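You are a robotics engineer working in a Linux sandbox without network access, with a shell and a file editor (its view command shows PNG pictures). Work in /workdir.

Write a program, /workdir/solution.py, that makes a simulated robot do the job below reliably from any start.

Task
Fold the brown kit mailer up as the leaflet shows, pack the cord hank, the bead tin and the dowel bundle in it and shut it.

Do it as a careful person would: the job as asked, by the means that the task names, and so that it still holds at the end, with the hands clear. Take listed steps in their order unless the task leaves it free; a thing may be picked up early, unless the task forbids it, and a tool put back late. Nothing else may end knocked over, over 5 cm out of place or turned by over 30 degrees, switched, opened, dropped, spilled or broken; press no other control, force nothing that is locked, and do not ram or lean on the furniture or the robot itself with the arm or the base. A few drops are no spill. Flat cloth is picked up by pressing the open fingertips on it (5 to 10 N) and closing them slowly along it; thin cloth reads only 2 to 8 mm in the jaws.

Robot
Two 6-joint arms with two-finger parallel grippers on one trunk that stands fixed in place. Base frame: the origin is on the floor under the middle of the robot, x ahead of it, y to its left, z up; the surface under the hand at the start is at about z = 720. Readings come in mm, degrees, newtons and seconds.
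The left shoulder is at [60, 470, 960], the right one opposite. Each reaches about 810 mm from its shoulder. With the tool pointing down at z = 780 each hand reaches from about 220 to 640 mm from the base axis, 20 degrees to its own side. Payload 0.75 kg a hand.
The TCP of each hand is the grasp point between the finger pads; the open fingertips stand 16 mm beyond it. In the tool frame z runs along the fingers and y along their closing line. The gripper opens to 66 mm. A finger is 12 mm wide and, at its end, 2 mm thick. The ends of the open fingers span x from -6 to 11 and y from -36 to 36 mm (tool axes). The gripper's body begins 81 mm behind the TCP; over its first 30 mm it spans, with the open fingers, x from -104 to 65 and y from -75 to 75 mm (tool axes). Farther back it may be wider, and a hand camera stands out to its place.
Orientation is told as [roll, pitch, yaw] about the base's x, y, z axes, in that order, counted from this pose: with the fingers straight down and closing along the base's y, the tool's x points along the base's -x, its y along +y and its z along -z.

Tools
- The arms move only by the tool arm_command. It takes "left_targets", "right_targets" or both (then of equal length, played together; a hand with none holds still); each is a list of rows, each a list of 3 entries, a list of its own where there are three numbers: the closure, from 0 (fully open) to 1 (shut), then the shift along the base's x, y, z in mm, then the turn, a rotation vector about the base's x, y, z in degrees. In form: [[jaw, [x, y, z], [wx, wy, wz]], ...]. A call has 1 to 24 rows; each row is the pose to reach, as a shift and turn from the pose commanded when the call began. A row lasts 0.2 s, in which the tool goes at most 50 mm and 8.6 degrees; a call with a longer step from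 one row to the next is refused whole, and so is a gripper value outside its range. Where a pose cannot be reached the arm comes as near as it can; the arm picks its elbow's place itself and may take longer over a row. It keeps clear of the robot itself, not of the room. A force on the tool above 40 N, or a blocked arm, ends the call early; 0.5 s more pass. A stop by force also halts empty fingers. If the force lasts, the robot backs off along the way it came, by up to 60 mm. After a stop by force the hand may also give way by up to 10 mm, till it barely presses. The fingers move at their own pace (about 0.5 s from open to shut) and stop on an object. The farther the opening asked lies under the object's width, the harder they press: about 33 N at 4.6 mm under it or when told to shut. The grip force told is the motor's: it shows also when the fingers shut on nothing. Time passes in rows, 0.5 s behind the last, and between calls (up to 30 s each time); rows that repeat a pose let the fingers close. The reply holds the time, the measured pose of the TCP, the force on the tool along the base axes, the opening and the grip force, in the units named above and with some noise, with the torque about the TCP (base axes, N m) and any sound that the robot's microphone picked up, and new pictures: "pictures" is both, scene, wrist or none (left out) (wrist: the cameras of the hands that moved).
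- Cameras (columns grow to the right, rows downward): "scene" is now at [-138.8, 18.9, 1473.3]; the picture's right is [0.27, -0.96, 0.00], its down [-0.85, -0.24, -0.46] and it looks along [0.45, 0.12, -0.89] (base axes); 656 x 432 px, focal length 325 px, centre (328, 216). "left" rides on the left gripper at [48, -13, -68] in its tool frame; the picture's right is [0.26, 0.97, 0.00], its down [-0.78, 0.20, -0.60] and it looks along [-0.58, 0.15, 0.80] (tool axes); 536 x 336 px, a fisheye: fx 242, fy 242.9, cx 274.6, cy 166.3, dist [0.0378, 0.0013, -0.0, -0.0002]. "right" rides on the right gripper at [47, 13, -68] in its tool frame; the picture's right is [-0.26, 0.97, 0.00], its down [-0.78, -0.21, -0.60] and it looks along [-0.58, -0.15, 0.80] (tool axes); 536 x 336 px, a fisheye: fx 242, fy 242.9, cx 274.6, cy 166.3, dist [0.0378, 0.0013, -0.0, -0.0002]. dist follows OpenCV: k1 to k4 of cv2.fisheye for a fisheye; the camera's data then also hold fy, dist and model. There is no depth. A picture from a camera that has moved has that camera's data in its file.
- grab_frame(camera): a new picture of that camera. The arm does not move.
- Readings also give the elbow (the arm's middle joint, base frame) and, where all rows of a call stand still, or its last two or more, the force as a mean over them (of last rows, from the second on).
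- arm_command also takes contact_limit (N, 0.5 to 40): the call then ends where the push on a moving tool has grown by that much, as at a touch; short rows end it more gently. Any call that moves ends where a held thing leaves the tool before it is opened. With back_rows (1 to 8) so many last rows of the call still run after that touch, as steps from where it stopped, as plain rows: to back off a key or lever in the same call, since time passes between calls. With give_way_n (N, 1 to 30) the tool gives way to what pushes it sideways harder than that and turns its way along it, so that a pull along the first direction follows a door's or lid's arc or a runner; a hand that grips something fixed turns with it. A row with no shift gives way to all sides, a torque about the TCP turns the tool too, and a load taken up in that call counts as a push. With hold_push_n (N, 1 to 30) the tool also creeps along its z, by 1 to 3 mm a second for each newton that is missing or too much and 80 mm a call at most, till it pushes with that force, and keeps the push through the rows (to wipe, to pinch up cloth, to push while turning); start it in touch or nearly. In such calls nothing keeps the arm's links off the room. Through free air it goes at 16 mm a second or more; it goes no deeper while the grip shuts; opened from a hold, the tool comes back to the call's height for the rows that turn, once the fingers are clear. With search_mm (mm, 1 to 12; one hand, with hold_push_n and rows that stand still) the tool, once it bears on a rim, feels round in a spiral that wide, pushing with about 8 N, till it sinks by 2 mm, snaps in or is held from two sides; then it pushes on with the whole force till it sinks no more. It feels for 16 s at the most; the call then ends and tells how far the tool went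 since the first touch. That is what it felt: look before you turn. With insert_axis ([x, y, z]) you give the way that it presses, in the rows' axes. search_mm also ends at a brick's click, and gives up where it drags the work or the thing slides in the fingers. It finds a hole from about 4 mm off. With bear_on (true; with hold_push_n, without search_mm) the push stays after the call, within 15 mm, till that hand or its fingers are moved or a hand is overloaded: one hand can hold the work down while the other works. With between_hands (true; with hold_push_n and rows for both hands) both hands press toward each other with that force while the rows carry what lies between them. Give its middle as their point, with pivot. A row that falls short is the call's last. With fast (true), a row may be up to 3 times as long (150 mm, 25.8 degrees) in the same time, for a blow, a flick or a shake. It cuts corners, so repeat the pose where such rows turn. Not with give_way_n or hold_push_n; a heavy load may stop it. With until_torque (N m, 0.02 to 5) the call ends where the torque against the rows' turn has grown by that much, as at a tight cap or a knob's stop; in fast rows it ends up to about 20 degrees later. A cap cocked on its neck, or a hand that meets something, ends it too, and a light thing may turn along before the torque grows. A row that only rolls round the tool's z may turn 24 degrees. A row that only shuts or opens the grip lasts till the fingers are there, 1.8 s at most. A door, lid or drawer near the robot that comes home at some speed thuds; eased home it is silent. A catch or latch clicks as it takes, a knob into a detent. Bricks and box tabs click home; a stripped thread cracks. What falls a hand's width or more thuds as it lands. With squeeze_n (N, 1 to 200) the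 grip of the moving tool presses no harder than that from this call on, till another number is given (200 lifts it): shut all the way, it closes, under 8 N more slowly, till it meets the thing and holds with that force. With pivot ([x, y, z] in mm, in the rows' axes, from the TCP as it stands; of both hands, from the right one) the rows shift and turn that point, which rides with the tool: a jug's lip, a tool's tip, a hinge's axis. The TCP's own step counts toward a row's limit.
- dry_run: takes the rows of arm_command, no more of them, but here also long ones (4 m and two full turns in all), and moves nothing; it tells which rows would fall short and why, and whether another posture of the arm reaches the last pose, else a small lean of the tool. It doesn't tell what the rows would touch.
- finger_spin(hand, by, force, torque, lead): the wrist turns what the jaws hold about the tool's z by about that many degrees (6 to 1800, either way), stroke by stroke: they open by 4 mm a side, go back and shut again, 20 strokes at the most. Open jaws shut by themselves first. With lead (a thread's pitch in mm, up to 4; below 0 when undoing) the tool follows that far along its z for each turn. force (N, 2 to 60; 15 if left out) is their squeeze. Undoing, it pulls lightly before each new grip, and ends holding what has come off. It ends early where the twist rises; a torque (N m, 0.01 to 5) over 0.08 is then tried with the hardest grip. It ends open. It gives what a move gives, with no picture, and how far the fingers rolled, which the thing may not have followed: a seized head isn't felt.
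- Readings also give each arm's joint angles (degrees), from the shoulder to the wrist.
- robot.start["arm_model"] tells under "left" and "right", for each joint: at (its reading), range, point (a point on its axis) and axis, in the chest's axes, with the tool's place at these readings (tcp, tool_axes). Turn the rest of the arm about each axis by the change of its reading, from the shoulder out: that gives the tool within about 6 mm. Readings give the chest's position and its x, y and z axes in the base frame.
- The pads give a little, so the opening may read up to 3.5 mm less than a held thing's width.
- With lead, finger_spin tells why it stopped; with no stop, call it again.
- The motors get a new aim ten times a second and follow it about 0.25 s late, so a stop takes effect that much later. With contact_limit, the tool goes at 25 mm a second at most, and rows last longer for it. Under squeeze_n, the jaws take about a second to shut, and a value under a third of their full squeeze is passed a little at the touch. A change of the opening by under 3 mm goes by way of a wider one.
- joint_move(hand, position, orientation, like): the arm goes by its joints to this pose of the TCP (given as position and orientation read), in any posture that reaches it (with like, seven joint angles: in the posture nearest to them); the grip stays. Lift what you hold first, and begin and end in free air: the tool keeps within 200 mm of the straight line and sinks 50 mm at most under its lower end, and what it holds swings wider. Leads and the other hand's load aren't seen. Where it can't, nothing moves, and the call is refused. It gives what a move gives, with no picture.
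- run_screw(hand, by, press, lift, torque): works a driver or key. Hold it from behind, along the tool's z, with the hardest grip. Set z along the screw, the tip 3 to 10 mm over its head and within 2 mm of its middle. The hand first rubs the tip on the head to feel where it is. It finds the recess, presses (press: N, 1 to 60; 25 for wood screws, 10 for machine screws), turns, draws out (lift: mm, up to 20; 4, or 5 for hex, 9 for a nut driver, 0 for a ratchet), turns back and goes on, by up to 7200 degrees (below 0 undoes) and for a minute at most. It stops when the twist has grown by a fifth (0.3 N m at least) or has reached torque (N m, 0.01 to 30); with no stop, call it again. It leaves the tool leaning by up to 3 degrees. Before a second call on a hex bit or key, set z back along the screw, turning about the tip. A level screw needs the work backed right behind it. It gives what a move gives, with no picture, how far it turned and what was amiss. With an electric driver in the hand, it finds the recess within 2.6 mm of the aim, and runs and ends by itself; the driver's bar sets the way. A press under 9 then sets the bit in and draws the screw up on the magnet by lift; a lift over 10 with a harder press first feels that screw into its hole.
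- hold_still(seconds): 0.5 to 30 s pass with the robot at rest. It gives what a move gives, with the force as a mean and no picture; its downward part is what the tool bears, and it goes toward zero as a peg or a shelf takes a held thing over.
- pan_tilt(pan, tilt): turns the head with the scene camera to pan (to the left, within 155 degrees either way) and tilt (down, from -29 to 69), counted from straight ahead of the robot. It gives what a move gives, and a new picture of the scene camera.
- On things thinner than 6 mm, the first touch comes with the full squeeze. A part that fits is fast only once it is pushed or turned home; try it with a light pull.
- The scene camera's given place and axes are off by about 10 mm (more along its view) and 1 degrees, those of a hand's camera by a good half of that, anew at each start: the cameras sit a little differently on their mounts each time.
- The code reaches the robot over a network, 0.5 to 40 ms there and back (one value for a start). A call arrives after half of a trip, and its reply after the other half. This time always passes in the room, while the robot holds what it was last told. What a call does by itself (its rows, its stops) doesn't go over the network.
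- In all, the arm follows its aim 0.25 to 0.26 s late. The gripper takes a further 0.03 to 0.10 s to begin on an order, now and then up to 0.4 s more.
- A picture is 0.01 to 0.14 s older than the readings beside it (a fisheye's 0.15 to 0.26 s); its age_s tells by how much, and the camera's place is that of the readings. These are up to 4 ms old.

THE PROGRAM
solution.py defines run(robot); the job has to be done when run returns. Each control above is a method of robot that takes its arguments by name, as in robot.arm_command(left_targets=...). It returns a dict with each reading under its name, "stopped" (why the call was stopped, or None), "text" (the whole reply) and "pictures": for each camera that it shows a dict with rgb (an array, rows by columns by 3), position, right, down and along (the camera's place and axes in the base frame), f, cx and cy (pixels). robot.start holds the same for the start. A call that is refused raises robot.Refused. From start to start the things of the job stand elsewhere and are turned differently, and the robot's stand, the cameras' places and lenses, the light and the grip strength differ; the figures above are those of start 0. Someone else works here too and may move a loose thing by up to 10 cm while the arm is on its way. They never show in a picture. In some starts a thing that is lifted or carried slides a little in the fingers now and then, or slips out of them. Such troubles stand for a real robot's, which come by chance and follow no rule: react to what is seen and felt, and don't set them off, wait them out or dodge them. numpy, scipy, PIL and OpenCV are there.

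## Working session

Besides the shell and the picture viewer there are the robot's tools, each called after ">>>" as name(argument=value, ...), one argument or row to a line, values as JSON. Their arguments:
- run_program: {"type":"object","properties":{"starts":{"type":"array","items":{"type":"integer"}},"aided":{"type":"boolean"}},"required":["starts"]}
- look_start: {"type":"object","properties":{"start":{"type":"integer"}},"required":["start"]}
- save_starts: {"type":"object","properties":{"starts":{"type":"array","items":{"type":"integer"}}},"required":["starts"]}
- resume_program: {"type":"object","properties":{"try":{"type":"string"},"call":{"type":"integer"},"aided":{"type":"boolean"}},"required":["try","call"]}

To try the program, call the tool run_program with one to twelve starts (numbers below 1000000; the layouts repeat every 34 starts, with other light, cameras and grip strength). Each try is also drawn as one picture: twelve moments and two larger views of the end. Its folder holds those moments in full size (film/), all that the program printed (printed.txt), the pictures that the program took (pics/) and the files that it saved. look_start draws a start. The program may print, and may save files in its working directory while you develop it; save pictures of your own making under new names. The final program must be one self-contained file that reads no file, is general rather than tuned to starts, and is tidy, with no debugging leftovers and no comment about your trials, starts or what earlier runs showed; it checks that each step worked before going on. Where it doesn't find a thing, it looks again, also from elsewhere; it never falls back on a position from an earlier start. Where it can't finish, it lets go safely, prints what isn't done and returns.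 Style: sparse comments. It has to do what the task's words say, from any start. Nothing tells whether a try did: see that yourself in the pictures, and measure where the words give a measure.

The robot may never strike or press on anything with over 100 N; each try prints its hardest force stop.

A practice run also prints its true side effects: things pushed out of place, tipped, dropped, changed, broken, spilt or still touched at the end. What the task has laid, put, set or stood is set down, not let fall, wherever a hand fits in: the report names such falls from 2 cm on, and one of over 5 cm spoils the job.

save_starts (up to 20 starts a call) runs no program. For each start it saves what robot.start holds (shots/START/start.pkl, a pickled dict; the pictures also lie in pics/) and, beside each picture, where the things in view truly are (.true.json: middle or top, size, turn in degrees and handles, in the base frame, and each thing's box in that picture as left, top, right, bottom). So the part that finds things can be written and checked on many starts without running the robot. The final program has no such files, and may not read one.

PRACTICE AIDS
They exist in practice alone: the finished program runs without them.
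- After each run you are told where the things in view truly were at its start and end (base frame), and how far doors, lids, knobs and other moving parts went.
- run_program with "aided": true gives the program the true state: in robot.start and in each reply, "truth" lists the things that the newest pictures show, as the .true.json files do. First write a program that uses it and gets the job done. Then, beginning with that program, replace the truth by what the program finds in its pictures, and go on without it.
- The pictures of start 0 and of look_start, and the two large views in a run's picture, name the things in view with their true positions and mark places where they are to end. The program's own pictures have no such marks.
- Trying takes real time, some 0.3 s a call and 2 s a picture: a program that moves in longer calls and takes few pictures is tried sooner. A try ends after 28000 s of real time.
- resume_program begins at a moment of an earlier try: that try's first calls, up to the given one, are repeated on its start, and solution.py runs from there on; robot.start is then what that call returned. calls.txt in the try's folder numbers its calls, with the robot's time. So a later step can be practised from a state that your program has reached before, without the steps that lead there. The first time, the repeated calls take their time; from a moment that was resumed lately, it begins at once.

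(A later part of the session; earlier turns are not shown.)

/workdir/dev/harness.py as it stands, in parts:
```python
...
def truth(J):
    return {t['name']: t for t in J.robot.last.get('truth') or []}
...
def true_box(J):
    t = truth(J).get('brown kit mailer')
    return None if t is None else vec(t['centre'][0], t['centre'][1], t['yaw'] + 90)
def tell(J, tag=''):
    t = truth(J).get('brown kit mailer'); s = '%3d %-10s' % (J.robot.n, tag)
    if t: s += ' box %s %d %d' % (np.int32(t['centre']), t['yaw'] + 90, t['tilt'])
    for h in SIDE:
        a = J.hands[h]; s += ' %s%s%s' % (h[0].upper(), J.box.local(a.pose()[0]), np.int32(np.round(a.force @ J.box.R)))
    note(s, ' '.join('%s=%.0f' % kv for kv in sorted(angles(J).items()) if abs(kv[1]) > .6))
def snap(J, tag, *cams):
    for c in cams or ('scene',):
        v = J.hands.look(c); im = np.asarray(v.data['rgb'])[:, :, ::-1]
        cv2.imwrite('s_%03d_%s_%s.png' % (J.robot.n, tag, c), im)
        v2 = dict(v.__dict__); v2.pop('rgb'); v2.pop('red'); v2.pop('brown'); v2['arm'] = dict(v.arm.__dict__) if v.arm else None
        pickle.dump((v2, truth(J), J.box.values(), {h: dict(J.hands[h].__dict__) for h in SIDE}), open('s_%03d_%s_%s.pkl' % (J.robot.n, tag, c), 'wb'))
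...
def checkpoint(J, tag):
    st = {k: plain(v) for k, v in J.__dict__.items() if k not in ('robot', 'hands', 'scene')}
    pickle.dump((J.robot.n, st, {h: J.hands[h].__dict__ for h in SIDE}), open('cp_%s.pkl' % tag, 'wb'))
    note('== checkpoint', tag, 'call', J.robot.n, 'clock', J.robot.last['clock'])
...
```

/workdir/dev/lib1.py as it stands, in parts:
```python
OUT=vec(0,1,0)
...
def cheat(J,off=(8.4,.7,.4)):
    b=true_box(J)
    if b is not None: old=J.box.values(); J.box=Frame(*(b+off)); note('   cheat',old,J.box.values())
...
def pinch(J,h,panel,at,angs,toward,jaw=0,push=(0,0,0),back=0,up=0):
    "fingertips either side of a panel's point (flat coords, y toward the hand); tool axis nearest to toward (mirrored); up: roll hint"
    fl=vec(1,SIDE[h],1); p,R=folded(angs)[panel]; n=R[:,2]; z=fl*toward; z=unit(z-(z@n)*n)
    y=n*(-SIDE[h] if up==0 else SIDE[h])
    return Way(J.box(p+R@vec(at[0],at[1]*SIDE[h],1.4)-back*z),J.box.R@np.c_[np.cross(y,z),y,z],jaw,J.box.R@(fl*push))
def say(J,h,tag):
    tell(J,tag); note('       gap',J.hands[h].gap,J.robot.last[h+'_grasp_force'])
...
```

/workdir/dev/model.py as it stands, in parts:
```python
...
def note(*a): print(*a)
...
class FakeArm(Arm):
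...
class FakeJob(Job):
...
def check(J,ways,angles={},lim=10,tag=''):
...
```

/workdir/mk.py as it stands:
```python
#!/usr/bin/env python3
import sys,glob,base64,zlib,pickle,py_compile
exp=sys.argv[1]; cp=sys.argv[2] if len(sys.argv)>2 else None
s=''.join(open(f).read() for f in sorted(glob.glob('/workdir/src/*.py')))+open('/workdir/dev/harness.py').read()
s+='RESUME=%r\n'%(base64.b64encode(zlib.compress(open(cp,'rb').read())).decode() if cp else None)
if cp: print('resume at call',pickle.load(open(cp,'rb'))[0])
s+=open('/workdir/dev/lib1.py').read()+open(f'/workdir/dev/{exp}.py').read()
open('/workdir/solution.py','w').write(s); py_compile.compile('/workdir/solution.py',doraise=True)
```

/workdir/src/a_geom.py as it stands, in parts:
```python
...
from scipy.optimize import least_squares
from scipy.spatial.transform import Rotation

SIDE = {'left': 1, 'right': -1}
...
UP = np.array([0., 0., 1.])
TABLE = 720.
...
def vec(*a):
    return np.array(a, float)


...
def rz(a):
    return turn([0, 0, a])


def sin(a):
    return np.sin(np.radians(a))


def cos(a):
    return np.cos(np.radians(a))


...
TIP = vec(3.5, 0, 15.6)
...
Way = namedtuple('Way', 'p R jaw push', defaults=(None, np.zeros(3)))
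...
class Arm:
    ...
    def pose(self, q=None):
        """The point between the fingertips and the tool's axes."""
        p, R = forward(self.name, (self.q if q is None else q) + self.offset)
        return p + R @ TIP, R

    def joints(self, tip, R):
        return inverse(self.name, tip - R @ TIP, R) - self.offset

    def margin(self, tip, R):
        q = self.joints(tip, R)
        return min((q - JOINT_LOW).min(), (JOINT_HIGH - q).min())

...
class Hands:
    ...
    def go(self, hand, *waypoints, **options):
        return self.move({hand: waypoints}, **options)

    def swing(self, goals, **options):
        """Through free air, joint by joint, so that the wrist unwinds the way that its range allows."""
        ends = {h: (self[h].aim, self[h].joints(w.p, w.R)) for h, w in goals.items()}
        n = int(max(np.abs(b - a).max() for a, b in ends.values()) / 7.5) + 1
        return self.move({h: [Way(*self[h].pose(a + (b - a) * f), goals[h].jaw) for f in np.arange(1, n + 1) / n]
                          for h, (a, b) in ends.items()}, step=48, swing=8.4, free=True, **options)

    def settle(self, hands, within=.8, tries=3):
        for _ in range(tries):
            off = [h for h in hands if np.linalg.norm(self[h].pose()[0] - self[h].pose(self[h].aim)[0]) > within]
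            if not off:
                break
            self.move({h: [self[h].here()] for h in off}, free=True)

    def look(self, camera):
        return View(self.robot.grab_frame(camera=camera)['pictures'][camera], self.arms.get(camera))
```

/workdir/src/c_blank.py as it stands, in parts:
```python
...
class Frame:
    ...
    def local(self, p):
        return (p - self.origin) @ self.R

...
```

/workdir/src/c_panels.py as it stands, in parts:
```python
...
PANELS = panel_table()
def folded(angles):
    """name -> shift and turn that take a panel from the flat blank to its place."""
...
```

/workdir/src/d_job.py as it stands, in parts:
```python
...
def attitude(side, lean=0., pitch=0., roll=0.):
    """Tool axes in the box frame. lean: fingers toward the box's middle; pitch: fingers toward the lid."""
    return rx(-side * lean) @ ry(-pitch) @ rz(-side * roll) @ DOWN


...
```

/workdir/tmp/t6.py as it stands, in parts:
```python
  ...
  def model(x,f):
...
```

```bash
cd /workdir; cut -c1-230 $(ls -d runs/* | tail -1)/out.txt | sed 's/rBE=89 rFE=89 rI=91 rO=90 rT=88//' | tail -n +14
```

```text
208 arc49      box [412   6 721] 2 0 L[ -7.5 168.8  44.9][-2  9  0] R[ -1.  -36.3   3.4][ 2  3 18] B=84 F=84 lBE=84 lFE=87 lI=34 lT=13 
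      angle 46 r -0.2 t 2.1
209 arc63      box [412   6 721] 2 0 L[ -7.5 152.9  55.3][-6 12 10] R[ -1.  -36.3   3.4][ 3  4 19] B=84 F=84 lBE=84 lFE=87 lI=61 lT=7 
      angle 64 r -0.9 t 1.9
212 b97        box [412   6 721] 1 0 L[ 3.7 88.  74.5][-4  5  8] R[ -0.7 -37.1   3.3][ 1  2 19] F=84 lBE=89 lFE=89 lI=45 lO=87 lT=8 
213 more       box [412   6 721] 1 0 L[ 3.4 84.6 74.5][-4  5  7] R[ -0.7 -37.1   3.3][ 1  0 19] F=84 lBE=90 lFE=90 lI=42 lO=90 lT=7 
214 press      box [412   6 721] 1 0 L[ 3.3 80.7 68.8][-3  2 11] R[ -0.7 -37.1   3.3][ 1  1 18] F=84 lBE=90 lFE=90 lI=62 lO=90 lT=19 
215 press      box [412   6 721] 1 0 L[ 3.  81.1 63.1][-2  2 16] R[ -0.7 -37.1   3.3][ 2  1 18] F=84 lBE=89 lFE=89 lI=51 lO=86 lT=56 
216 press      box [412   6 721] 1 0 L[ 3.  82.3 60.1][-2  1 26] R[ -0.6 -37.1   3.3][ 2  2 17] F=84 lBE=88 lFE=88 lI=25 lO=84 lT=85 
217 press      box [412   6 721] 1 0 L[ 3.  82.4 60. ][-2  1 30] R[ -0.6 -37.1   3.3][ 2  1 18] F=84 lBE=88 lFE=88 lI=24 lO=84 lT=85 
218 pressed    box [412   6 721] 1 0 L[ 3.  82.4 59.9][-2  1 30] R[ -0.6 -37.1   3.2][ 1  1 18] F=84 lBE=88 lFE=88 lI=22 lO=84 lT=86 
219 off        box [412   6 721] 1 0 L[  2.8 156.2  79.8][ 7 -3 -8] R[ -0.8 -37.1   3.3][ 1  0 19] B=84 F=84 lBE=84 lI=34 lO=47 lT=48 
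221 up         box [412   6 721] 1 0 L[-6.1 77.1 64.4][-5  6  4] R[ -0.8 -37.1   3.3][ 1  1 18] B=84 F=84 lBE=88 lFE=88 lI=34 lO=85 lT=48 
222 rolled     box [411   6 721] 2 0 L[-14.5  88.1  33.9][-2  3 -1] R[ -1.4 -36.4   3.4][ 0  1 18] B=84 F=84 lBE=89 lFE=89 lI=101 lO=89 lT=72 
       gap 12.2 9.5
224 shut       box [410   7 721] 3 0 L[-16.4  89.7  35.4][-2 -1 -3] R[ -2.1 -35.6   3.6][ 1  1 18] B=84 F=84 lBE=90 lFE=90 lI=110 lO=90 lT=70 
       gap 8.3 22.4
   !! 225 ['heard: click, click']
225 drawn      box [410   7 721] 3 0 L[-15.1  89.1  18.6][-11  12  36] R[ -1.8 -35.7   3.3][ 2  1 17] B=84 F=84 lBE=90 lFE=90 lI=100 lO=90 lT=81 
       gap 8.6 22.7
227 open       box [410   7 721] 3 0 L[-12.2  94.8  73.1][ 3 -2 -6] R[ -2.1 -35.7   3.6][ 0  0 19] B=84 F=84 lBE=89 lFE=89 lI=99 lO=90 lT=80 
       gap 26.6 0.1
229 top        box [410   7 721] 3 0 L[-9.4 93.8 61.1][ 1 -1 38] R[ -1.8 -35.7   3.4][ 1  2 17] B=84 F=84 lBE=90 lFE=90 lI=99 lO=90 lT=80 
       gap 0.0 19.2
231 done       box [410   6 721] 3 0 L[-10.2  92.3  81.7][ 1 -1 -5] R[  3.7 -47.1  92.9][ 9  8 -5] lBE=89 lFE=89 lI=99 lO=90 lT=80 rBE=89 rI=91 rO=90 rT=88 rW=21
== checkpoint box call 234 clock 418.3
```

```bash
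cd /workdir; python3 - <<'E'
import json,glob,numpy as np
for n in range(34):
    T={}
    for f in glob.glob(f'shots/{n}/pics/*.true.json'):
        d=json.load(open(f)); d=d if isinstance(d,list) else d.get('things',d)
        for t in d: T[t['name']]=t
    if n==0:
        for k in T:
            if 'mailer ' not in k or 'inside' in k: print({a:b for a,b in T[k].items() if a!='box'})
    m=T['brown kit mailer']
    s='%2d box %4d %4d %4d'%(n,m['centre'][0],m['centre'][1],m['yaw']+90)
    for k in ('cord hank','bead tin','dowel bundle'):
        t=T.get(k); s+=' | '+('%4d %4d %4d'%(t['centre'][0],t['centre'][1],t['yaw']) if t else '   -    -    -')
    s+=' | pegs '+' '.join('%d,%d'%tuple(t['centre'][:2]) for k,t in T.items() if 'peg' in k)[:32]
    print(s)
E
```

```text
{'name': 'brown kit mailer', 'centre': [267.0, 48.0, 721.0], 'size': [186.0, 108.0, 3.0], 'yaw': -91.0, 'tilt': 0, 'foot_top_z': [720.0, 723.0]}
{'name': 'cord hank', 'centre': [363.0, 245.0, 730.0], 'size': [84.0, 41.0, 20.0], 'yaw': 143.0, 'tilt': 0, 'foot_top_z': [720.0, 740.0]}
{'name': 'brown kit mailer inside', 'top': [271.0, 48.0, 723.0], 'size': [142.0, 81.0], 'yaw': -91.0}
{'name': 'bead tin', 'centre': [518.0, 270.0, 730.0], 'size': [44.0, 44.0, 20.0], 'yaw': -143.0, 'tilt': 0, 'foot_top_z': [720.0, 740.0]}
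{'name': 'dowel bundle', 'centre': [355.0, -247.0, 728.0], 'size': [110.0, 25.0, 17.0], 'yaw': 6.0, 'tilt': 0, 'foot_top_z': [720.0, 737.0]}
{'name': 'yellow cord peg', 'centre': [327.0, 367.0, 730.0], 'size': [21.0, 21.0, 48.0], 'yaw': -90.0, 'tilt': 90, 'foot_top_z': [720.0, 741.0]}
 0 box  267   48   -1 |  363  245  143 |  518  270 -143 |  355 -247    6 | pegs 327,367
 1 box  379   -1   32 |  491  312 -153 |  321  296  -82 |  547 -303   34 | pegs 
 2 box  353  -34   14 |  417  266  -65 |  543  184   -7 |  525 -220   12 | pegs 
 3 box  308   97   12 |  514  314  -18 |  319  347   48 |  378 -204 -136 | pegs 492,468 327,417
 4 box  348   -2    8 |  635  168   73 |  604  278   96 |  568 -299  166 | pegs 427,317
 5 box  306   39   -2 |  303  325    0 |  531  259 -143 |  461 -281  -86 | pegs 377,417
 6 box  314  -36  -19 |  506  164  173 |  449  292   12 |  495 -322   64 | pegs 
 7 box  307  -37   10 |  456  221  -76 |  360  311   70 |  448 -257   89 | pegs 
 8 box  310  -10   -9 |  454  370 -153 |  410  267   68 |  435 -277  140 | pegs 
 9 box  326   46    5 |  383  362  -64 |  496  369  176 |  532 -147  -83 | pegs 377,603 542,518
10 box  303   36  -12 |  494  154    1 |  533  232   42 |  499 -254  -25 | pegs 
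11 box  282  123   -8 |  538  281  -85 |  443  304 -135 |  408 -199  103 | pegs 327,417 492,468
12 box  351   23   -9 |  561  195   16 |  461  411   26 |  554 -204  -41 | pegs 
13 box  331    7  -31 |  517  220 -129 |  418  315  -31 |  399 -301  177 | pegs 
14 box  343   16   -1 |  587  211 -115 |  462  215   17 |  479 -205  -31 | pegs 
15 box  263 -130  -18 |  404  172 -134 |  480   22   38 |  415 -389   65 | pegs 
16 box  279  -84  -17 |  479   55 -109 |  431  168    2 |  482 -342 -110 | pegs 
17 box  271    4   23 |  519  240   97 |  332  283  139 |  396 -259   68 | pegs 492,418 327,367
18 box  298  -60   16 |  483  176  139 |  374  189 -100 |  495 -381  143 | pegs 
19 box  298   55  -26 |  529  265  -61 |  440  331  -54 |  344 -212   89 | pegs 
20 box  282 -105  -11 |  315  170  141 |  495   84  176 |  436 -321  153 | pegs 327,267
21 box  315  -25  -10 |  464  184    1 |  563  276   22 |  330 -298  -32 | pegs 327,367
22 box  255   64   -8 |  516  271  108 |  438  381   69 |  486 -170   23 | pegs 
23 box  282  138  -12 |  528  389   69 |  433  296 -180 |  438 -190  140 | pegs 327,467
24 box  319  -47   -7 |  490  165 -179 |  565  242  -82 |  395 -361  -21 | pegs 
25 box  284 -128   22 |  343  106   11 |  357  203    9 |  443 -347 -121 | pegs 
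26 box  314  117  -19 |  503  351 -163 |  530  276  162 |  463 -222  103 | pegs 377,467
27 box  324   98    1 |  582  289  117 |  391  367 -117 |  530 -124   70 | pegs 
28 box  326   22   35 |  483  303  -61 |  403  270  175 |  526 -211 -119 | pegs 492,468 327,417
29 box  320   11  -30 |  424  289 -149 |  257  243 -170 |  370 -285   78 | pegs 
30 box  300  156  -33 |  501  425   30 |  509  316  -41 |  479 -193  166 | pegs 327,603 492,602
31 box  348   32   15 |  410  279   98 |  482  324  -30 |  538 -269  158 | pegs 
32 box  333  -71   29 |  580  199 -103 |  309  169   80 |  518 -376 -107 | pegs 377,267
33 box  244  111   12 |  540  274  102 |  416  349  -45 |  434 -171  -32 | pegs 327,553 492,552
```

```bash
cd /workdir; cat >> dev/lib1.py <<'E'
SIZES={'cord hank':(84,41,20),'bead tin':(44,44,20),'dowel bundle':(110,25,17)}
def true_item(J,name,off=(8.4,.7,.4)):
    if name not in truth(J): J.hands.look('scene')
    t=truth(J)[name]; return vec(t['centre'][0]+off[0],t['centre'][1]+off[1],t['yaw'])
def pack(J,name,h,at,roll,lean,pitch):
    H=J.hands; P=J.pose; x,y,yaw=true_item(J,name); L,W,Z=SIZES[name]; round_=L==W
    level=attitude(SIDE[h],lean,pitch if round_ else 0,roll); there=vec(x,y,TABLE+5)
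    opts=[rz(a)@level for a in (range(0,360,15) if round_ else (yaw-90,yaw+90))]
    end=H[h].joints(*P(h,(*at,100),lean,pitch,roll)[:2])
    R=max(opts,key=lambda R:min(H[h].margin(there,R),H[h].margin(there+90*UP,R),25)-.03*np.abs(H[h].joints(there,R)-end).max())
    H.swing({h:Way(there+90*UP,R,min(66,W+30))}); H.go(h,Way(there+30*UP,R),free=True); H.settle([h]); H.go(h,Way(there,R),free=True); tell(J,'at')
    H.go(h,Way(there,R,0),rest=3,squeeze_n=18); say(J,h,'grip'); H.carrying=True
    H.go(h,Way(there+95*UP,R)); H.swing({h:P(h,(at[0]-12,at[1],100),lean,pitch,roll,0)}); H.settle([h]); say(J,h,'over')
    z=9+(0 if round_ else W/2*sin(pitch))
    H.go(h,P(h,(at[0]-4,at[1],60),lean,pitch,roll),P(h,(*at,z),lean,pitch,roll),free=True,step=20); say(J,h,'down'); H.carrying=False
    H.go(h,P(h,(*at,z),lean,pitch,roll,W+7),rest=2)
    H.go(h,P(h,(at[0]-4,at[1],60),lean,pitch,roll,None),P(h,(at[0]-15,at[1],100),lean,pitch,roll,None)); tell(J,'out')
    H.swing({h:P(h,(-60,280,200),10,0,0,66)}); H.look('scene')
    t=truth(J).get(name); b=Frame(*true_box(J)); note('   ',name,t and (b.local(vec(*t['centre'])),t['yaw']-b.yaw,t['tilt']))
E
cat > dev/x21.py <<'E'
def main(J):
    H=J.hands; P=J.pose; h='left'; cheat(J)
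    def D(z,d=0): return P(h,(0,87,z),8,22,0,0,push=(0,0,-d))
    H.go(h,D(100),D(70),free=True); H.settle([h])
    H.go(h,D(62,8),D(62,16),D(62,26),step=3,rest=4); say(J,h,'top')
    H.go(h,D(62),D(100)); tell(J,'up'); H.swing({h:P(h,(-60,280,200),10,0,0,66)}); snap(J,'box','scene'); cheat(J)
    pack(J,'bead tin','left',(22,36),180,0,25); cheat(J)
    pack(J,'cord hank','left',(26,-32),90,12,24); cheat(J)
    pack(J,'dowel bundle','right',(-15,0),90,5,3); cheat(J)
    snap(J,'packed','scene'); checkpoint(J,'packed')
E
./mk.py x21 runs/054_start14/cp_box.pkl
```

```text
resume at call 234
```

>>> resume_program(
  try="054_start14",
  call=234,
  aided=true,
)

```text
start 14: the program ran to its end; ended at 466 s after 32 calls; force stops 2, the hardest at 47 N; side effects: bead tin was let fall 4 cm into its place; picture: runs/055_start14/film.png
truly, at the start (base frame, mm): brown kit mailer middle [343.0, 16.0, 721.0], turned -91.0 degrees; cord hank middle [587.0, 211.0, 730.0], turned -115.0 degrees; brown kit mailer inside top [347.0, 16.0, 723.0], turned -91.0 degrees; bead tin middle [462.0, 215.0, 730.0], turned 17.0 degrees; dowel bundle middle [479.0, -205.0, 728.0], turned -31.0 degrees; brown kit mailer right back ear middle [423.0, -99.0, 721.0], turned to 0.0 degrees (shut 90.0, open 0.0); brown kit mailer right outer wall middle [341.0, -107.0, 721.0], turned to -0.0 degrees (shut 90.0, open 0.0); brown kit mailer right wall top middle [340.0, -139.0, 721.0], turned to 0.0 degrees (shut 90.0, open 0.0); brown kit mailer right inner wall middle [339.0, -171.0, 721.0], turned to 0.0 degrees (shut 90.0, open 0.0); brown kit mailer right lid wing middle [506.0, -91.0, 721.0], turned to 0.0 degrees (shut 90.0, open 0.0); brown kit mailer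 back wall middle [427.0, 14.0, 721.0], turned to -0.0 degrees (shut 90.0, open 0.0); brown kit mailer right front ear middle [259.0, -96.0, 721.0], turned to -0.0 degrees (shut 90.0, open 0.0); brown kit mailer left wall top middle [347.0, 171.0, 721.0], turned to 0.0 degrees (shut 90.0, open 0.0); brown kit mailer left inner wall middle [347.0, 202.0, 721.0], turned to 0.0 degrees (shut 90.0, open 0.0); brown kit mailer left outer wall middle [346.0, 138.0, 721.0], turned to -0.0 degrees (shut 90.0, open 0.0); brown kit mailer lid middle [508.0, 12.0, 721.0], turned to -0.0 degrees (shut 90.0, open 0.0)
truly, at the end (base frame, mm): brown kit mailer middle [322.0, -81.0, 776.0], turned -66.0 degrees; cord hank middle [587.0, 211.0, 730.0], turned -115.0 degrees; brown kit mailer inside top [323.0, -81.0, 771.0], turned -66.0 degrees; bead tin middle [445.0, 33.0, 733.0], turned -2.0 degrees; dowel bundle middle [515.0, -209.0, 728.0], turned -42.0 degrees; brown kit mailer right front ear middle [386.0, -152.0, 809.0], turned to 89.4 degrees (shut 90.0, open 0.0); brown kit mailer right outer wall middle [387.0, -155.0, 775.0], turned to 89.5 degrees (shut 90.0, open 0.0); brown kit mailer right inner wall middle [384.0, -148.0, 775.0], turned to 91.5 degrees (shut 90.0, open 0.0); brown kit mailer right wall top middle [412.0, -140.0, 775.0], turned to 87.8 degrees (shut 90.0, open 0.0); green cord peg middle [542.0, 418.0, 730.0], turned -90.0 degrees; brown kit mailer right back ear middle [384.0, -153.0, 745.0], turned to 89.5 degrees (shut 90.0, open 0.0); brown kit mailer front wall middle [348.0, -70.0, 832.0], turned to 84.0 degrees (shut 90.0, open 0.0); brown kit mailer tuck flap middle [494.0, -5.0, 722.0], turned to 0.0 degrees (shut 90.0, open 0.0);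 brown kit mailer left lid wing middle [381.0, 58.0, 722.0], turned to 1.4 degrees (shut 90.0, open 0.0); brown kit mailer right lid wing middle [465.0, -129.0, 729.0], turned to 20.3 degrees (shut 90.0, open 0.0); yellow cord peg middle [377.0, 367.0, 730.0], turned -90.0 degrees
truly, parts that move: brown kit mailer right back ear turns from 90 (shut) to 0 (open) degrees: 0 at the start, 0 to 89.5 on the way, 89.5 at the end; brown kit mailer right outer wall turns from 90 (shut) to 0 (open) degrees: -0 at the start, -0 to 89.5 on the way, 89.5 at the end; brown kit mailer right wall top turns from 90 (shut) to 0 (open) degrees: 0 at the start, 0 to 88.2 on the way, 87.8 at the end; brown kit mailer right inner wall turns from 90 (shut) to 0 (open) degrees: 0 at the start, 0 to 91.5 on the way, 91.5 at the end; brown kit mailer right lid wing turns from 90 (shut) to 0 (open) degrees: 0 at the start, 0 to 20.7 on the way, 20.3 at the end; brown kit mailer back wall turns from 90 (shut) to 0 (open) degrees: -0 at the start, -0 to 90.2 on the way, 90.1 at the end; brown kit mailer right front ear turns from 90 (shut) to 0 (open) degrees: -0 at the start, -0 to 89.4 on the way, 89.4 at the end; brown kit mailer left wall top turns from 90 (shut) to 0 (open) degrees: 0 at the start, -0.8 to 89.5 on the way, 88.2 at the end
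```

```bash
cd /workdir; cut -c1-230 $(ls -d runs/* | tail -1)/out.txt | sed 's/rBE=89 rFE=89 rI=91 rO=90 rT=88//'
```

```text
   cheat [420.4   7.7   2.4] [418.4   6.7   3.4]
239 top        box [410   6 722] 3 0 L[-4.3 85.3 61.3][ 0  0 29] R[ -61.  -275.1  204.5][ 6  3 -2] B=84 F=84 lBE=90 lFE=90 lI=91 lO=90 lT=90 rT=88
       gap 0.0 21.3
240 up         box [409   8 721] 3 0 L[-2.1 83.9 98.6][ 3 -4 -5] R[ -61.1 -275.2  204.6][ 6  3 -2] B=84 F=84 lBE=89 lFE=89 lI=91 lO=90 lT=89 rT=88
   cheat [418.4   6.7   3.4] [417.4   8.7   3.4]
249 at         box [333 -53 776] 11 80 L[ 76.1 202.6   3.1][-4  8 24] R[ -60.8 -277.3  205.4][ 4  1 -1] lBE=89 lI=91 lO=90 lT=89 rFE=89 rI=91 rO=90 rT=88
250 grip       box [338 -50 775] 11 84 L[ 79.5 194.1   2.5][ 2  4 18] R[ -60.8 -277.4  205.5][ 3  2 -1] lBE=89 lFE=89 lI=91 lO=90 lT=89 rFE=89 rI=91 rO=90 rT=88
       gap 42.9 15.7
255 over       box [314 -75 775] 25 84 L[ 6.7 37.2 88.1][ 4 -6 -6] R[ -60.9 -277.5  205.7][ 2  2 -1] B=84 F=84 Lid=2 lBE=89 lFE=89 lI=91 lO=90 lT=89 rT=88
       gap 42.9 15.8
   !! 256 ['stopped in row 6 (left hand): the force on the tool passed its limit at 40 N (the readings are from after the stop); the commanded pose is now the measured one']
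256 down       box [322 -81 775] 24 90 L[35.6 25.  57.2][ 2 -1  1] R[ -61.  -277.8  205.8][3 2 0] B=90 F=84 Lid=2 lBE=90 lFE=90 lI=91 lO=90 lT=88 rW=20
       gap 42.9 15.8
   !! 257 ['stopped in row 4 (left hand): the force on the tool passed its limit at 47 N (the readings are from after the stop); the commanded pose is now the measured one']
258 out        box [322 -81 776] 24 90 L[  7.1  34.  107. ][  6 -11  -4] R[ -61.1 -277.7  205.7][2 0 0] B=90 F=84 lBE=90 lFE=89 lI=91 lO=90 lT=88 lW=1 rFE=89
    bead tin (array([158.7,  54.1,  13. ]), np.float64(-26.0), 0)
   cheat [417.4   8.7   3.4] [330.4 -80.3  24.4]
Traceback (most recent call last):
  File "solution.py", line 662, in run
    try: main(J)
         ~~~~^^^
  File "solution.py", line 790, in main
    pack(J,'cord hank','left',(26,-32),90,12,24); cheat(J)
    ~~~~^^^^^^^^^^^^^^^^^^^^^^^^^^^^^^^^^^^^^^^^
  File "solution.py", line 774, in pack
    H.swing({h:Way(there+90*UP,R,min(66,W+30))}); H.go(h,Way(there+30*UP,R),free=True); H.settle([h]); H.go(h,Way(there,R),free=True); tell(J,'at')
                                                                                                       ~~~~^^^^^^^^^^^^^^^^^^^^^^^^^^
  File "solution.py", line 237, in go
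    return self.move({hand: waypoints}, **options)
           ~~~~~~~~~^^^^^^^^^^^^^^^^^^^^^^^^^^^^^^
  File "solution.py", line 196, in move
    raise Trouble("a place is out of the %s hand's reach" % arm.name)
<run_path>.Trouble: a place is out of the left hand's reach
```

```bash
cd /workdir; sed -i 's/^from scipy.spatial.transform import Rotation/from scipy.spatial import cKDTree\nfrom scipy.spatial.transform import Rotation/' src/a_geom.py
cat >> src/c_panels.py <<'E'


# ---------------------------------------------------------------- room for the hands

def block(low, high, spacing=9.):
    """Points that fill the space between two sections (z, x from, x to, y from, y to)."""
    points = []
    for z, x0, x1, y0, y1 in np.linspace(low, high, int(abs(high[0] - low[0]) / spacing) + 2):
        xs, ys = (np.linspace(a, b, int(abs(b - a) / spacing) + 2) for a, b in ((x0, x1), (y0, y1)))
        points += [(x, y, z) for x in xs for y in ys]
    return np.array(points)


FINGER = [(15.6, -1.2, 8.3, -.4, 1.1), (-30, -17, 19, 3.6, 17.3), (-55, -24, 31, 4, 26), (-81, -24, 25, 4, 28)]
FINGER_POINTS = np.vstack([block(a, b) for a, b in zip(FINGER, FINGER[1:])])
BODY_POINTS = np.vstack([block((-81, -30, 22, -75, 75), (-111, -30, 22, -75, 75), 12),
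                         block((-95, -104, 0, -26, 26), (-142, -104, 0, -26, 26), 12),
                         block((-64, 40, 66, -30, 30), (-95, 20, 66, -30, 30), 12),
                         block((-111, -36, 36, -36, 36), (-235, -36, 36, -36, 36), 20)])


def hand_points(way):
    finger = FINGER_POINTS + (0, way.jaw / 2, 0)
    return way.p + (np.vstack([finger, finger * (1, -1, 1), BODY_POINTS]) - TIP) @ way.R.T


def card_points(box, angles):
    points = []
    for name, (p, R) in folded(angles).items():
        (x0, y0, z), (x1, y1, _) = PANELS[name][3].min(0), PANELS[name][3].max(0)
        points.append(p + np.unique(block((z, x0, x1, y0, y1), (z, x0, x1, y0, y1), 7), axis=0) @ R.T)
    return box(np.vstack(points))
E
python3 - <<'E'
s=open('/workdir/dev/lib1.py').read()
s=s.replace("R=max(opts,key=lambda R:min(H[h].margin(there,R),H[h].margin(there+90*UP,R),25)-.03*np.abs(H[h].joints(there,R)-end).max())",
"""tree=cKDTree(card_points(J.box,OPEN))
    def room(R): return min(tree.query(hand_points(Way(there+z*UP,R,min(66,W+30))))[0].min() for z in (0,45,90))
    R=max(opts,key=lambda R:min(H[h].margin(there,R),H[h].margin(there+90*UP,R),room(R)-8,25)-.03*np.abs(H[h].joints(there,R)-end).max()); note('room',room(R))""")
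s=s.replace("def true_item","OPEN={'front':85,'back':85,**{h+' '+n:90 for h in SIDE for n in ('front ear','back ear','outer','top','inner')},'right wing':20}\ndef true_item")
s=s.replace("H.swing({h:Way(there+90*UP,R,min(66,W+30))});","H.swing({h:Way(there+vec(0,60*SIDE[h],200),R,min(66,W+30))}); H.go(h,Way(there+90*UP,R),free=True);")
s=s.replace("H.go(h,Way(there+95*UP,R)); H.swing({h:P(h,(at[0]-12,at[1],100),lean,pitch,roll,0)});","H.go(h,Way(there+30*UP,R),Way(there+vec(0,30*SIDE[h],40),R)); H.swing({h:P(h,(-30,260,90),lean,pitch,roll,0)}); H.go(h,P(h,(-30,150,95),lean,pitch,roll),P(h,(at[0]-25,at[1],95),lean,pitch,roll),free=True);")
s=s.replace("P(h,(at[0]-4,at[1],60),lean,pitch,roll),P(h,(*at,z)","P(h,(at[0]-10,at[1],60),lean,pitch,roll),P(h,(*at,z)")
s=s.replace("H.go(h,P(h,(at[0]-4,at[1],60),lean,pitch,roll,None),P(h,(at[0]-15,at[1],100),lean,pitch,roll,None)); tell(J,'out')","H.go(h,P(h,(at[0]-10,at[1],60),lean,pitch,roll,None),P(h,(at[0]-25,at[1],95),lean,pitch,roll,None),P(h,(-50,230,120),lean,pitch,roll,None)); tell(J,'out')")
open('/workdir/dev/lib1.py','w').write(s)
E
cat > tmp/t1.py <<'E'
exec(open('/workdir/dev/model.py').read())
J=FakeJob(Frame(410,5,0))
OPEN={'front':85,'back':85,**{h+' '+n:90 for h in SIDE for n in ('front ear','back ear','outer','top','inner')},'right wing':20}
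for h,at,roll,lean,pitch,W in (('left',(22,36),180,0,25,44),('left',(26,-32),90,12,24,41),('left',(26,-32),-90,12,24,41),('right',(-15,0),90,5,3,25),('right',(-12,0),90,5,8,25)):
    print(h,at)
    for dx,z in ((0,9),(-10,60),(-25,95)):
        check(J,{h:J.pose(h,(at[0]+dx,at[1],z),lean,pitch,roll,W+7)},OPEN,tag='  %d'%z)
E
python3 tmp/t1.py
```

```text
left (22, 36)
  9 |l m19 f-/lfrontear 10 f-/ltop 8 f-/linner 6 r-/lfrontear 4 r-/louter 5 r-/ltop 0 r-/linner 0
  60 |l m26
  95 |l m31
left (26, -32)
  9 |l m13 f+/back 5 r-/front 3 rail/lid 8
  60 |l m20
  95 |l m25
left (26, -32)
  9 |l m9 r+/front 2 f-/back 5 rail/front 9 rail/lid 8
  60 |l m10
  95 |l m10
right (-15, 0)
  9 |r m11 f+/front 6 r+/front 4 rail/lid 7
  60 |r m18
  95 |r m23
right (-12, 0)
  9 |r m13 f+/front 5 r+/front 1
  60 |r m20
  95 |r m24
```

```bash
cd /workdir; sed -i "s/(22,36),180,0,25/(22,35),180,-3,25/; s/(26,-32),90,12,24/(26,-32),90,12,23/" dev/x21.py; ./mk.py x21 runs/054_start14/cp_box.pkl
```

```text
resume at call 234
```

>>> resume_program(
  try="054_start14",
  call=234,
  aided=true,
)

```text
start 14: the program ran to its end; ended at 475 s after 35 calls; force stops 1, the hardest at 40 N; side effects: none; picture: runs/056_start14/film.png
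truly, at the start (base frame, mm): brown kit mailer middle [343.0, 16.0, 721.0], turned -91.0 degrees; cord hank middle [587.0, 211.0, 730.0], turned -115.0 degrees; brown kit mailer inside top [347.0, 16.0, 723.0], turned -91.0 degrees; bead tin middle [462.0, 215.0, 730.0], turned 17.0 degrees; dowel bundle middle [479.0, -205.0, 728.0], turned -31.0 degrees; brown kit mailer right back ear middle [423.0, -99.0, 721.0], turned to 0.0 degrees (shut 90.0, open 0.0); brown kit mailer right outer wall middle [341.0, -107.0, 721.0], turned to -0.0 degrees (shut 90.0, open 0.0); brown kit mailer right wall top middle [340.0, -139.0, 721.0], turned to 0.0 degrees (shut 90.0, open 0.0); brown kit mailer right inner wall middle [339.0, -171.0, 721.0], turned to 0.0 degrees (shut 90.0, open 0.0); brown kit mailer right lid wing middle [506.0, -91.0, 721.0], turned to 0.0 degrees (shut 90.0, open 0.0); brown kit mailer back wall middle [427.0, 14.0, 721.0], turned to -0.0 degrees (shut 90.0, open 0.0); brown kit mailer right front ear middle [259.0, -96.0, 721.0], turned to -0.0 degrees (shut 90.0, open 0.0); brown kit mailer left wall top middle [347.0, 171.0, 721.0], turned to 0.0 degrees (shut 90.0, open 0.0); brown kit mailer left inner wall middle [347.0, 202.0, 721.0], turned to 0.0 degrees (shut 90.0, open 0.0); brown kit mailer left outer wall middle [346.0, 138.0, 721.0], turned to -0.0 degrees (shut 90.0, open 0.0); brown kit mailer lid middle [508.0, 12.0, 721.0], turned to -0.0 degrees (shut 90.0, open 0.0)
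truly, at the end (base frame, mm): brown kit mailer middle [410.0, 9.0, 721.0], turned -88.0 degrees; cord hank middle [587.0, 211.0, 730.0], turned -115.0 degrees; brown kit mailer inside top [414.0, 9.0, 723.0], turned -88.0 degrees; bead tin middle [429.0, 43.0, 733.0], turned 130.0 degrees; dowel bundle middle [515.0, -209.0, 728.0], turned -42.0 degrees; brown kit mailer left lid wing middle [472.0, 114.0, 832.0], turned to 0.1 degrees (shut 90.0, open 0.0); brown kit mailer left back ear middle [441.0, 100.0, 751.0], turned to 89.6 degrees (shut 90.0, open 0.0); brown kit mailer left outer wall middle [407.0, 102.0, 751.0], turned to 90.1 degrees (shut 90.0, open 0.0); brown kit mailer left wall top middle [407.0, 98.0, 779.0], turned to 89.9 degrees (shut 90.0, open 0.0); brown kit mailer left inner wall middle [407.0, 95.0, 751.0], turned to 89.3 degrees (shut 90.0, open 0.0); green cord peg middle [542.0, 418.0, 730.0], turned -90.0 degrees; brown kit mailer back wall middle [467.0, 11.0, 751.0], turned to 84.0 degrees (shut 90.0, open 0.0); brown kit mailer lid middle [475.0, 11.0, 831.0], turned to 0.5 degrees (shut 90.0, open 0.0); brown kit mailer right lid wing middle [471.0, -91.0, 833.0], turned to 20.6 degrees (shut 90.0, open 0.0); brown kit mailer left front ear middle [374.0, 97.0, 751.0], turned to 89.6 degrees (shut 90.0, open 0.0); brown kit mailer right wall top middle [413.0, -82.0, 780.0], turned to 88.1 degrees (shut 90.0, open 0.0)
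truly, parts that move: brown kit mailer right back ear turns from 90 (shut) to 0 (open) degrees: 0 at the start, 0 to 89.4 on the way, 89.4 at the end; brown kit mailer right outer wall turns from 90 (shut) to 0 (open) degrees: -0 at the start, -0 to 89.5 on the way, 89.5 at the end; brown kit mailer right wall top turns from 90 (shut) to 0 (open) degrees: 0 at the start, 0 to 88.1 on the way, 88.1 at the end; brown kit mailer right inner wall turns from 90 (shut) to 0 (open) degrees: 0 at the start, 0 to 91.2 on the way, 91.2 at the end; brown kit mailer right lid wing turns from 90 (shut) to 0 (open) degrees: 0 at the start, 0 to 20.6 on the way, 20.6 at the end; brown kit mailer back wall turns from 90 (shut) to 0 (open) degrees: -0 at the start, -0 to 84 on the way, 84 at the end; brown kit mailer right front ear turns from 90 (shut) to 0 (open) degrees: -0 at the start, -0 to 89.4 on the way, 89.4 at the end; brown kit mailer left wall top turns from 90 (shut) to 0 (open) degrees: 0 at the start, 0 to 90.1 on the way, 89.9 at the end
```

```bash
cd /workdir; cut -c1-170 $(ls -d runs/* | tail -1)/out.txt | sed 's/rBE=89 rFE=89 rI=91 rO=90 rT=88//'
```

```text
   cheat [420.4   7.7   2.4] [418.4   6.7   3.4]
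   !! 239 ['stopped in row 9 (left hand): the force on the tool passed its limit at 40 N (the readings are from after the stop); the commanded pose is now the measured on
239 top        box [410   6 721] 2 0 L[-4.7 83.3 63.2][ 1 -2 30] R[ -61.2 -274.7  204.6][ 6  3 -2] B=84 F=84 lBE=90 lFE=90 lI=89 lO=90 lT=90 rT=88
       gap 0.0 0.0
240 up         box [410   9 721] 2 0 L[  0.7  86.1 103.1][ 1 -2 -6] R[ -61.2 -274.8  204.5][3 1 1] B=84 F=84 lBE=90 lFE=90 lI=89 lO=90 lT=90 rT=88
   cheat [418.4   6.7   3.4] [418.4   9.7   2.4]
room 45.757350724049736
249 at         box [410   9 721] 2 0 L[ 76.2 201.3   6.3][-6  5  5] R[ -56.7 -279.   204.4][1 1 1] B=84 lBE=90 lFE=90 lI=89 lO=90 lT=90 rW=21
250 grip       box [410   9 721] 2 0 L[ 77.6 199.6   5.1][-6  3  5] R[ -56.7 -279.1  204.4][1 1 0] B=84 lBE=90 lFE=90 lI=89 lO=90 lT=90 rW=21
       gap 42.9 17.0
257 over       box [410   9 721] 2 0 L[-3.  35.3 93.2][  6 -13  -5] R[ -56.7 -279.1  204.5][0 0 0] B=84 F=84 lBE=90 lFE=90 lI=89 lO=90 lT=90 rT=88
       gap 42.9 15.4
258 down       box [410   9 721] 2 0 L[22.5 32.8 14.6][-4  9  3] R[ -56.7 -279.1  204.5][0 1 0] B=84 F=84 lBE=90 lFE=90 lI=89 lO=90 lT=90 rBE=89 rI=91
       gap 42.9 15.4
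260 out        box [410   9 721] 2 0 L[-53.1 227.8 122.4][ 4 -7 -4] R[ -56.7 -279.1  204.5][1 0 0] F=84 lBE=90 lFE=90 lI=89 lO=90 lT=90 rT=88 rW=21
    bead tin (array([20.2, 33.3, 13. ]), np.float64(128.0), 0)
   cheat [418.4   9.7   2.4] [418.4   9.7   2.4]
room 58.569297608197765
   !! 264 ['left hand out of reach, approached as far as the arm can: row 17 (row 17: the arm is stretched; short by 7.0 mm and 5.0 degrees)']
Traceback (most recent call last):
  File "solution.py", line 695, in run
    try: main(J)
         ~~~~^^^
  File "solution.py", line 826, in main
    pack(J,'cord hank','left',(26,-32),90,12,23); cheat(J)
    ~~~~^^^^^^^^^^^^^^^^^^^^^^^^^^^^^^^^^^^^^^^^
  File "solution.py", line 810, in pack
    H.swing({h:Way(there+vec(0,60*SIDE[h],200),R,min(66,W+30))}); H.go(h,Way(there+90*UP,R),free=True); H.go(h,Way(there+30*UP,R),free=True); H.settle([h]); H.go(h,Way(th
                                                                                                                                                             ~~~~^^^^^^^^^
  File "solution.py", line 238, in go
    return self.move({hand: waypoints}, **options)
           ~~~~~~~~~^^^^^^^^^^^^^^^^^^^^^^^^^^^^^^
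  File "solution.py", line 197, in move
    raise Trouble("a place is out of the %s hand's reach" % arm.name)
<run_path>.Trouble: a place is out of the left hand's reach
```

```bash
cd /workdir; python3 - <<'E'
s=open('/workdir/dev/lib1.py').read()
s=s.replace("H.swing({h:Way(there+vec(0,60*SIDE[h],200),R,min(66,W+30))});","H.swing({h:Way(there+vec(-60,60*SIDE[h],130),R,min(66,W+30))});")
s=s.replace("opts=[rz(a)@level for a in (range(0,360,15) if round_ else (yaw-90,yaw+90))]","opts=[rz(a)@level for a in (range(0,360,15) if round_ else (yaw-90,yaw+90))]; note([H[h].joints(there+90*UP,R) for R in opts[:2]])")
s=s.replace("H.go(h,Way(there+90*UP,R),free=True);","H.go(h,Way(there+60*UP,R),free=True);")
open('/workdir/dev/lib1.py','w').write(s)
E
sed -i 's/D(62,8),D(62,16),D(62,26)/D(63,8),D(63,15),D(63,21)/' dev/x21.py
cat > tmp/t1.py <<'E'
exec(open('/workdir/dev/model.py').read())
A=FakeArm('left')
for roll in (90,-90):
  for lean in (0,12,25):
    for a in (-115-90,-115+90):
        R=rz(a)@attitude(1,lean,0,roll); print(roll,lean,a,A.joints(vec(595,211,725),R),A.joints(vec(595,211,785),R))
E
python3 tmp/t1.py; python3 -c "
import pickle;s=pickle.load(open('shots/14/start.pkl','rb'));print([j['range'] for j in s['arm_model']['left']['joints']] if 'joints' in s['arm_model']['left'] else s['arm_model']['left'])"
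```

```text
90 0 -205 [25.5 69.6 33.4 -0.  77.  90.5] [25.5 64.4 32.4 -0.  83.3 90.5]
90 0 -25 [ 26.2  69.7  33.3  -0.   77.  -88.8] [ 26.2  64.4  32.3  -0.   83.3 -88.8]
90 12 -205 [ 29.8  71.1  31.1 -12.2  79.   97.3] [ 29.8  65.7  30.4 -12.   85.   96. ]
90 12 -25 [ 21.8  70.5  32.4  12.3  78.  -95.8] [ 21.8  65.1  31.7  12.   84.  -94.5]
90 25 -205 [ 34.2  77.   21.9 -24.7  85.7 102.1] [ 34.2  70.6  23.5 -24.7  90.2 100.1]
90 25 -25 [  17.4   74.9   26.2   25.    83.1 -101.6] [ 17.4  68.6  27.4  24.8  87.7 -99.4]
-90 0 -205 [ 26.2  69.7  33.3  -0.   77.  -88.8] [ 26.2  64.4  32.3  -0.   83.3 -88.8]
-90 0 -25 [25.5 69.6 33.4 -0.  77.  90.5] [25.5 64.4 32.4 -0.  83.3 90.5]
-90 12 -205 [ 30.5  71.6  30.4 -12.2  79.4 -82.1] [ 30.5  66.2  29.8 -12.   85.3 -83.4]
-90 12 -25 [21.2 70.9 31.9 12.2 78.3 83.6] [21.2 65.4 31.4 12.  84.2 84.9]
-90 25 -205 [ 34.8  78.8  19.  -24.6  87.1 -77.8] [ 34.8  71.8  21.7 -24.6  91.  -79.7]
-90 25 -25 [16.8 76.  24.6 24.9 83.8 78.1] [16.8 69.5 26.3 24.7 88.2 80.1]
{'at': [42.72, 15.05, 0.0, 80.49, 0.03, 85.18, 42.57], 'range': [[-175.0, 175.0], [-104.0, 70.0], [0.0, 0.0], [2.0, 178.0], [-175.0, 175.0], [-105.0, 126.0], [-175.0, 175.0]], 'point': [[60.0, 470.0, -48.0], [60.0, 470.0, 0.0], [60.0, 470.0, 0.0], [159.5, 378.1, 274.2], [305.7, 243.1, 254.9], [378.9, 175.6, 245.2], [377.9, 176.4, 140.5]], 'axis': [[0.0, 0.0, -1.0], [0.6784, 0.7347, 0.0], [0.0, 0.0, 0.0], [0.6784, 0.7347, 0.0], [-0.7313, 0.6752, 0.0967], [0.6784, 0.7347, -0.0005], [0.0096, -0.0083, 0.9999]], 'slides': [False, False, False, False, False, False, False], 'tcp': [377.0, 177.2, 45.5], 'tool_axes': [[-1.0, 0.0017, 0.0089], [0.0018, 1.0, 0.0082], [-0.0088, 0.0083, -0.9999]]}
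```

```bash
cd /workdir; cat > tmp/t1.py <<'E'
exec(open('/workdir/dev/model.py').read()); exec(open('/workdir/dev/lib1.py').read())
J=FakeJob(Frame(410,5,0))
A=dict(OPEN); A['right wing']=0
for up in (0,1):
  print('up',up)
  for th in (0,45,90,120,135,150):
    a=dict(A,tuck=th); w=pinch(J,'left','tuck',(246,60),a,(0,-1,0),3,up=up)
    check(J,{'left':w,'right':J.pose('right',(-25,90,42),8,22,180,9)},a,tag='  %d %s'%(th,J.hands['left'].joints(w.p,w.R)),lim=6)
print('wing')
for lean,pitch,roll in ((70,0,180),(70,0,0),(60,0,180),(60,10,180),(80,0,180)):
  print(lean,pitch,roll)
  for e in (0,45,90,120,150):
    a=dict(A,tuck=77); a['left wing']=e; p,R=folded(a)['left wing']; q=p+R@vec(166,82+38,-2)
    w=J.pose('left',q,lean,pitch,roll,0)
    check(J,{'left':w,'right':J.pose('right',(-25,90,42),8,22,180,9)},a,tag='  %d %s'%(e,q),lim=4)
E
python3 tmp/t1.py | sed 's/|r m[0-9]* .*|hh/|hh/' | cut -c1-200
```

```text
up 0
  0 [  24.2   44.5   91.4  107.9   73.4 -133.6] |l m25 f+/tuck 0 f-/tuck 0 |hh 148
  45 [ 25.5  42.8  97.4 110.1  74.  176.9] |l m-2 f+/tuck 0 f-/tuck 0 |hh 132
  90 [ 26.2  44.9  99.3 111.7  75.1 127.8] |l m25 f+/tuck 0 f-/tuck 0 r-/lwing 0 |hh 120
  120 [ 26.   47.8  97.8 111.9  75.7  96.6] |l m22 f+/tuck 0 f-/tuck 0 f-/lwing 1 r-/lwing 0 |hh 120
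  135 [ 25.7  49.4  96.2 111.7  75.8  81.7] |l m21 f+/tuck 0 f-/lid 5 f-/tuck 0 f-/lwing 0 r-/lwing 0 |hh 123
  150 [ 25.4  50.9  94.3 111.3  75.8  67.2] |l m19 f+/tuck 0 f-/lid 0 f-/tuck 0 f-/lwing 0 r-/lwing 0 |hh 128
up 1
  0 [ 24.3  45.4  91.4 108.2  73.7  45.6] |l m25 f+/tuck 0 f-/tuck 0 |hh 149
  45 [ 25.2  44.1  96.1 109.9  74.1  -3. ] |l m26 f+/tuck 0 f-/tuck 0 |hh 132
  90 [ 25.8  45.7  97.6 111.2  75.  -51.2] |l m24 f+/tuck 0 r+/lwing 0 f-/tuck 0 |hh 120
  120 [ 25.6  48.   96.4 111.3  75.4 -82.1] |l m22 f+/tuck 0 f+/lwing 0 r+/lwing 0 f-/tuck 0 |hh 120
  135 [ 25.4  49.2  95.2 111.1  75.5 -97.1] |l m21 f+/lid 3 f+/tuck 0 f+/lwing 0 r+/lwing 0 f-/tuck 0 |hh 123
  150 [  25.2   50.4   93.6  110.8   75.5 -111.7] |l m20 f+/lid 0 f+/tuck 0 f+/lwing 0 r+/lwing 0 f-/tuck 0 |hh 128
wing
70 0 180
  0 [ 67.1 120.  112.7] |l m27 f+/lwing 0 f-/lwing 0 |hh 186
  45 [ 39.4 111.3 115.1] |l m30 f+/lwing 0 f-/lwing 0 |hh 164
  90 [ 25.9  85.4 116.3] |l m31 f+/lwing 2 f-/lwing 2 |hh 135
  120 [ 29.3  65.9 116. ] |l m29 f+/lwing 0 f-/lwing 0 |hh 121
  150 [ 41.9  50.8 114.9] |l m27 f+/lwing 0 f-/lwing 0 |hh 118
70 0 0
  0 [ 67.1 120.  112.7] |l m26 f+/lwing 0 f-/lwing 0 |hh 186
  45 [ 39.4 111.3 115.1] |l m29 f+/lwing 0 f-/lwing 0 |hh 164
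  90 [ 25.9  85.4 116.3] |l m30 f+/lwing 2 f-/lwing 2 |hh 135
  120 [ 29.3  65.9 116. ] |l m28 f+/lwing 0 f-/lwing 0 |hh 121
  150 [ 41.9  50.8 114.9] |l m26 f+/lwing 0 f-/lwing 0 |hh 118
60 0 180
  0 [ 67.1 120.  112.7] |l m31 f+/lwing 0 f-/lwing 0 |hh 186
  45 [ 39.4 111.3 115.1] |l m34 f+/lwing 0 f-/lwing 0 |hh 164
  90 [ 25.9  85.4 116.3] |l m35 f+/lwing 1 f-/lwing 2 |hh 135
  120 [ 29.3  65.9 116. ] |l m33 f+/lwing 0 f-/lwing 0 |hh 121
  150 [ 41.9  50.8 114.9] |l m30 f+/lwing 0 f-/lwing 0 |hh 118
60 10 180
  0 [ 67.1 120.  112.7] |l m35 f+/lwing 0 f-/lwing 0 |hh 186
  45 [ 39.4 111.3 115.1] |l m37 f+/lwing 0 f-/lwing 0 |hh 163
  90 [ 25.9  85.4 116.3] |l m34 f+/lwing 1 f-/lwing 1 |hh 134
  120 [ 29.3  65.9 116. ] |l m32 f+/lwing 0 f-/lwing 0 |hh 120
  150 [ 41.9  50.8 114.9] |l m31 f+/lwing 0 f-/lwing 0 |hh 117
80 0 180
  0 [ 67.1 120.  112.7] |l m22 f+/lwing 0 f-/lwing 0 |hh 186
  45 [ 39.4 111.3 115.1] |l m25 f+/lwing 0 f-/lwing 0 |hh 164
  90 [ 25.9  85.4 116.3] |l m25 f+/lwing 2 f-/lwing 2 |hh 135
  120 [ 29.3  65.9 116. ] |l m24 f+/lwing 0 f-/lwing 0 |hh 121
  150 [ 41.9  50.8 114.9] |l m22 f+/lwing 0 f-/lwing 0 |hh 118
```

```bash
cd /workdir; cat >> dev/lib1.py <<'E'
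def tuck_grip(J,h,ang,jaw=0,back=0,beta=28,at=(247,62),push=(0,0,0)):
    u=folded(ang)['tuck'][1][:,0]
    return pinch(J,h,'tuck',at,ang,-cos(beta)*OUT-sin(beta)*u,jaw,push,back,up=1)
E
cat > tmp/t1.py <<'E'
exec(open('/workdir/dev/model.py').read()); exec(open('/workdir/dev/lib1.py').read())
J=FakeJob(Frame(410,5,0))
A=dict(OPEN); A['right wing']=0
for beta in (20,30,40):
  print('beta',beta)
  for th,jaw,back in ((0,40,30),(0,3,0),(45,3,0),(90,3,0),(120,3,0),(135,3,0),(150,3,0),(85,25,0)):
    a=dict(A,tuck=th); w=tuck_grip(J,'left',a,jaw,back,beta)
    check(J,{'left':w},a,tag='  %d %s'%(th,J.hands['left'].joints(w.p,w.R)),lim=8)
E
python3 tmp/t1.py | sed 's/f.\/tuck 0//g' | cut -c1-200
```

```text
beta 20
  0 [21.8 34.6 91.9 84.7 62.6 63.6] |l m35
  0 [25.  37.4 89.1 86.4 60.  64. ] |l m33  
  45 [ 29.4  31.2 107.3 113.9  51.   -2.9] |l m39  
  90 [ 32.1  38.6 113.4 137.9  66.6 -66.9] |l m31  
  120 [ 31.4  48.  108.5 139.4  80.3 -98.5] |l m22  
  135 [  30.3   52.8  103.7  137.1   85.5 -112.1] |l m17  f+/lwing 4 r+/lwing 1 
  150 [  28.9   57.1   97.8  133.3   89.3 -124.5] |l m13 f+/lid 4  f+/lwing 0 r+/lwing 0 
  85 [ 32.   37.2 113.5 136.6  64.2 -60.9] |l m33
beta 30
  0 [23.6 32.1 87.7 71.  59.1 76.9] |l m38
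  0 [26.5 35.2 85.3 72.4 56.5 77. ] |l m35  
  45 [ 32.9  26.2 109.8 115.7  37.8  -1.4] |l m30  
  90 [ 37.1  36.4 118.1 154.3  64.2 -74.9] |l m21  
  120 [  36.    49.4  111.4  154.1   84.9 -103.5] |l m21  
  135 [  34.3   55.7  105.   150.    92.1 -115.9] |l m14   wrist/table 18
  150 [  32.2   61.3   97.1  144.2   96.9 -127.4] |l m9 f+/lid 6  f+/lwing 0 r+/lwing 0  cam/louter 5 cam/ltop 6 wrist/table -8
  85 [ 37.   34.4 118.2 152.9  60.2 -69.2] |l m22
beta 40
  0 [26.1 31.3 81.6 56.1 59.1 91.2] |l m39
  0 [28.6 34.5 79.9 57.1 56.4 91.2] |l m35  
  45 [ 37.1  22.5 110.3 115.9  23.7   1.8] |l m16  
  90 [ 43.   35.1 120.5 172.   62.6 -82.9] |l m3  
  120 [  41.4   51.3  112.3  169.1   89.6 -106.5] |l m6  
  135 [  39.    58.8  104.4  163.2   98.4 -117.5] |l m11   wrist/table -3
  150 [  36.1   65.5   94.6  155.6  104.  -128.1] |l m4 f+/lid 8  f+/lwing 4 r+/lwing 2  rail/table 17 cam/lfrontear 4 cam/louter 0 cam/ltop 0 cam/linner 0 wrist/table -34
  85 [ 42.8  32.6 120.7 171.   57.2 -78.2] |l m4
```

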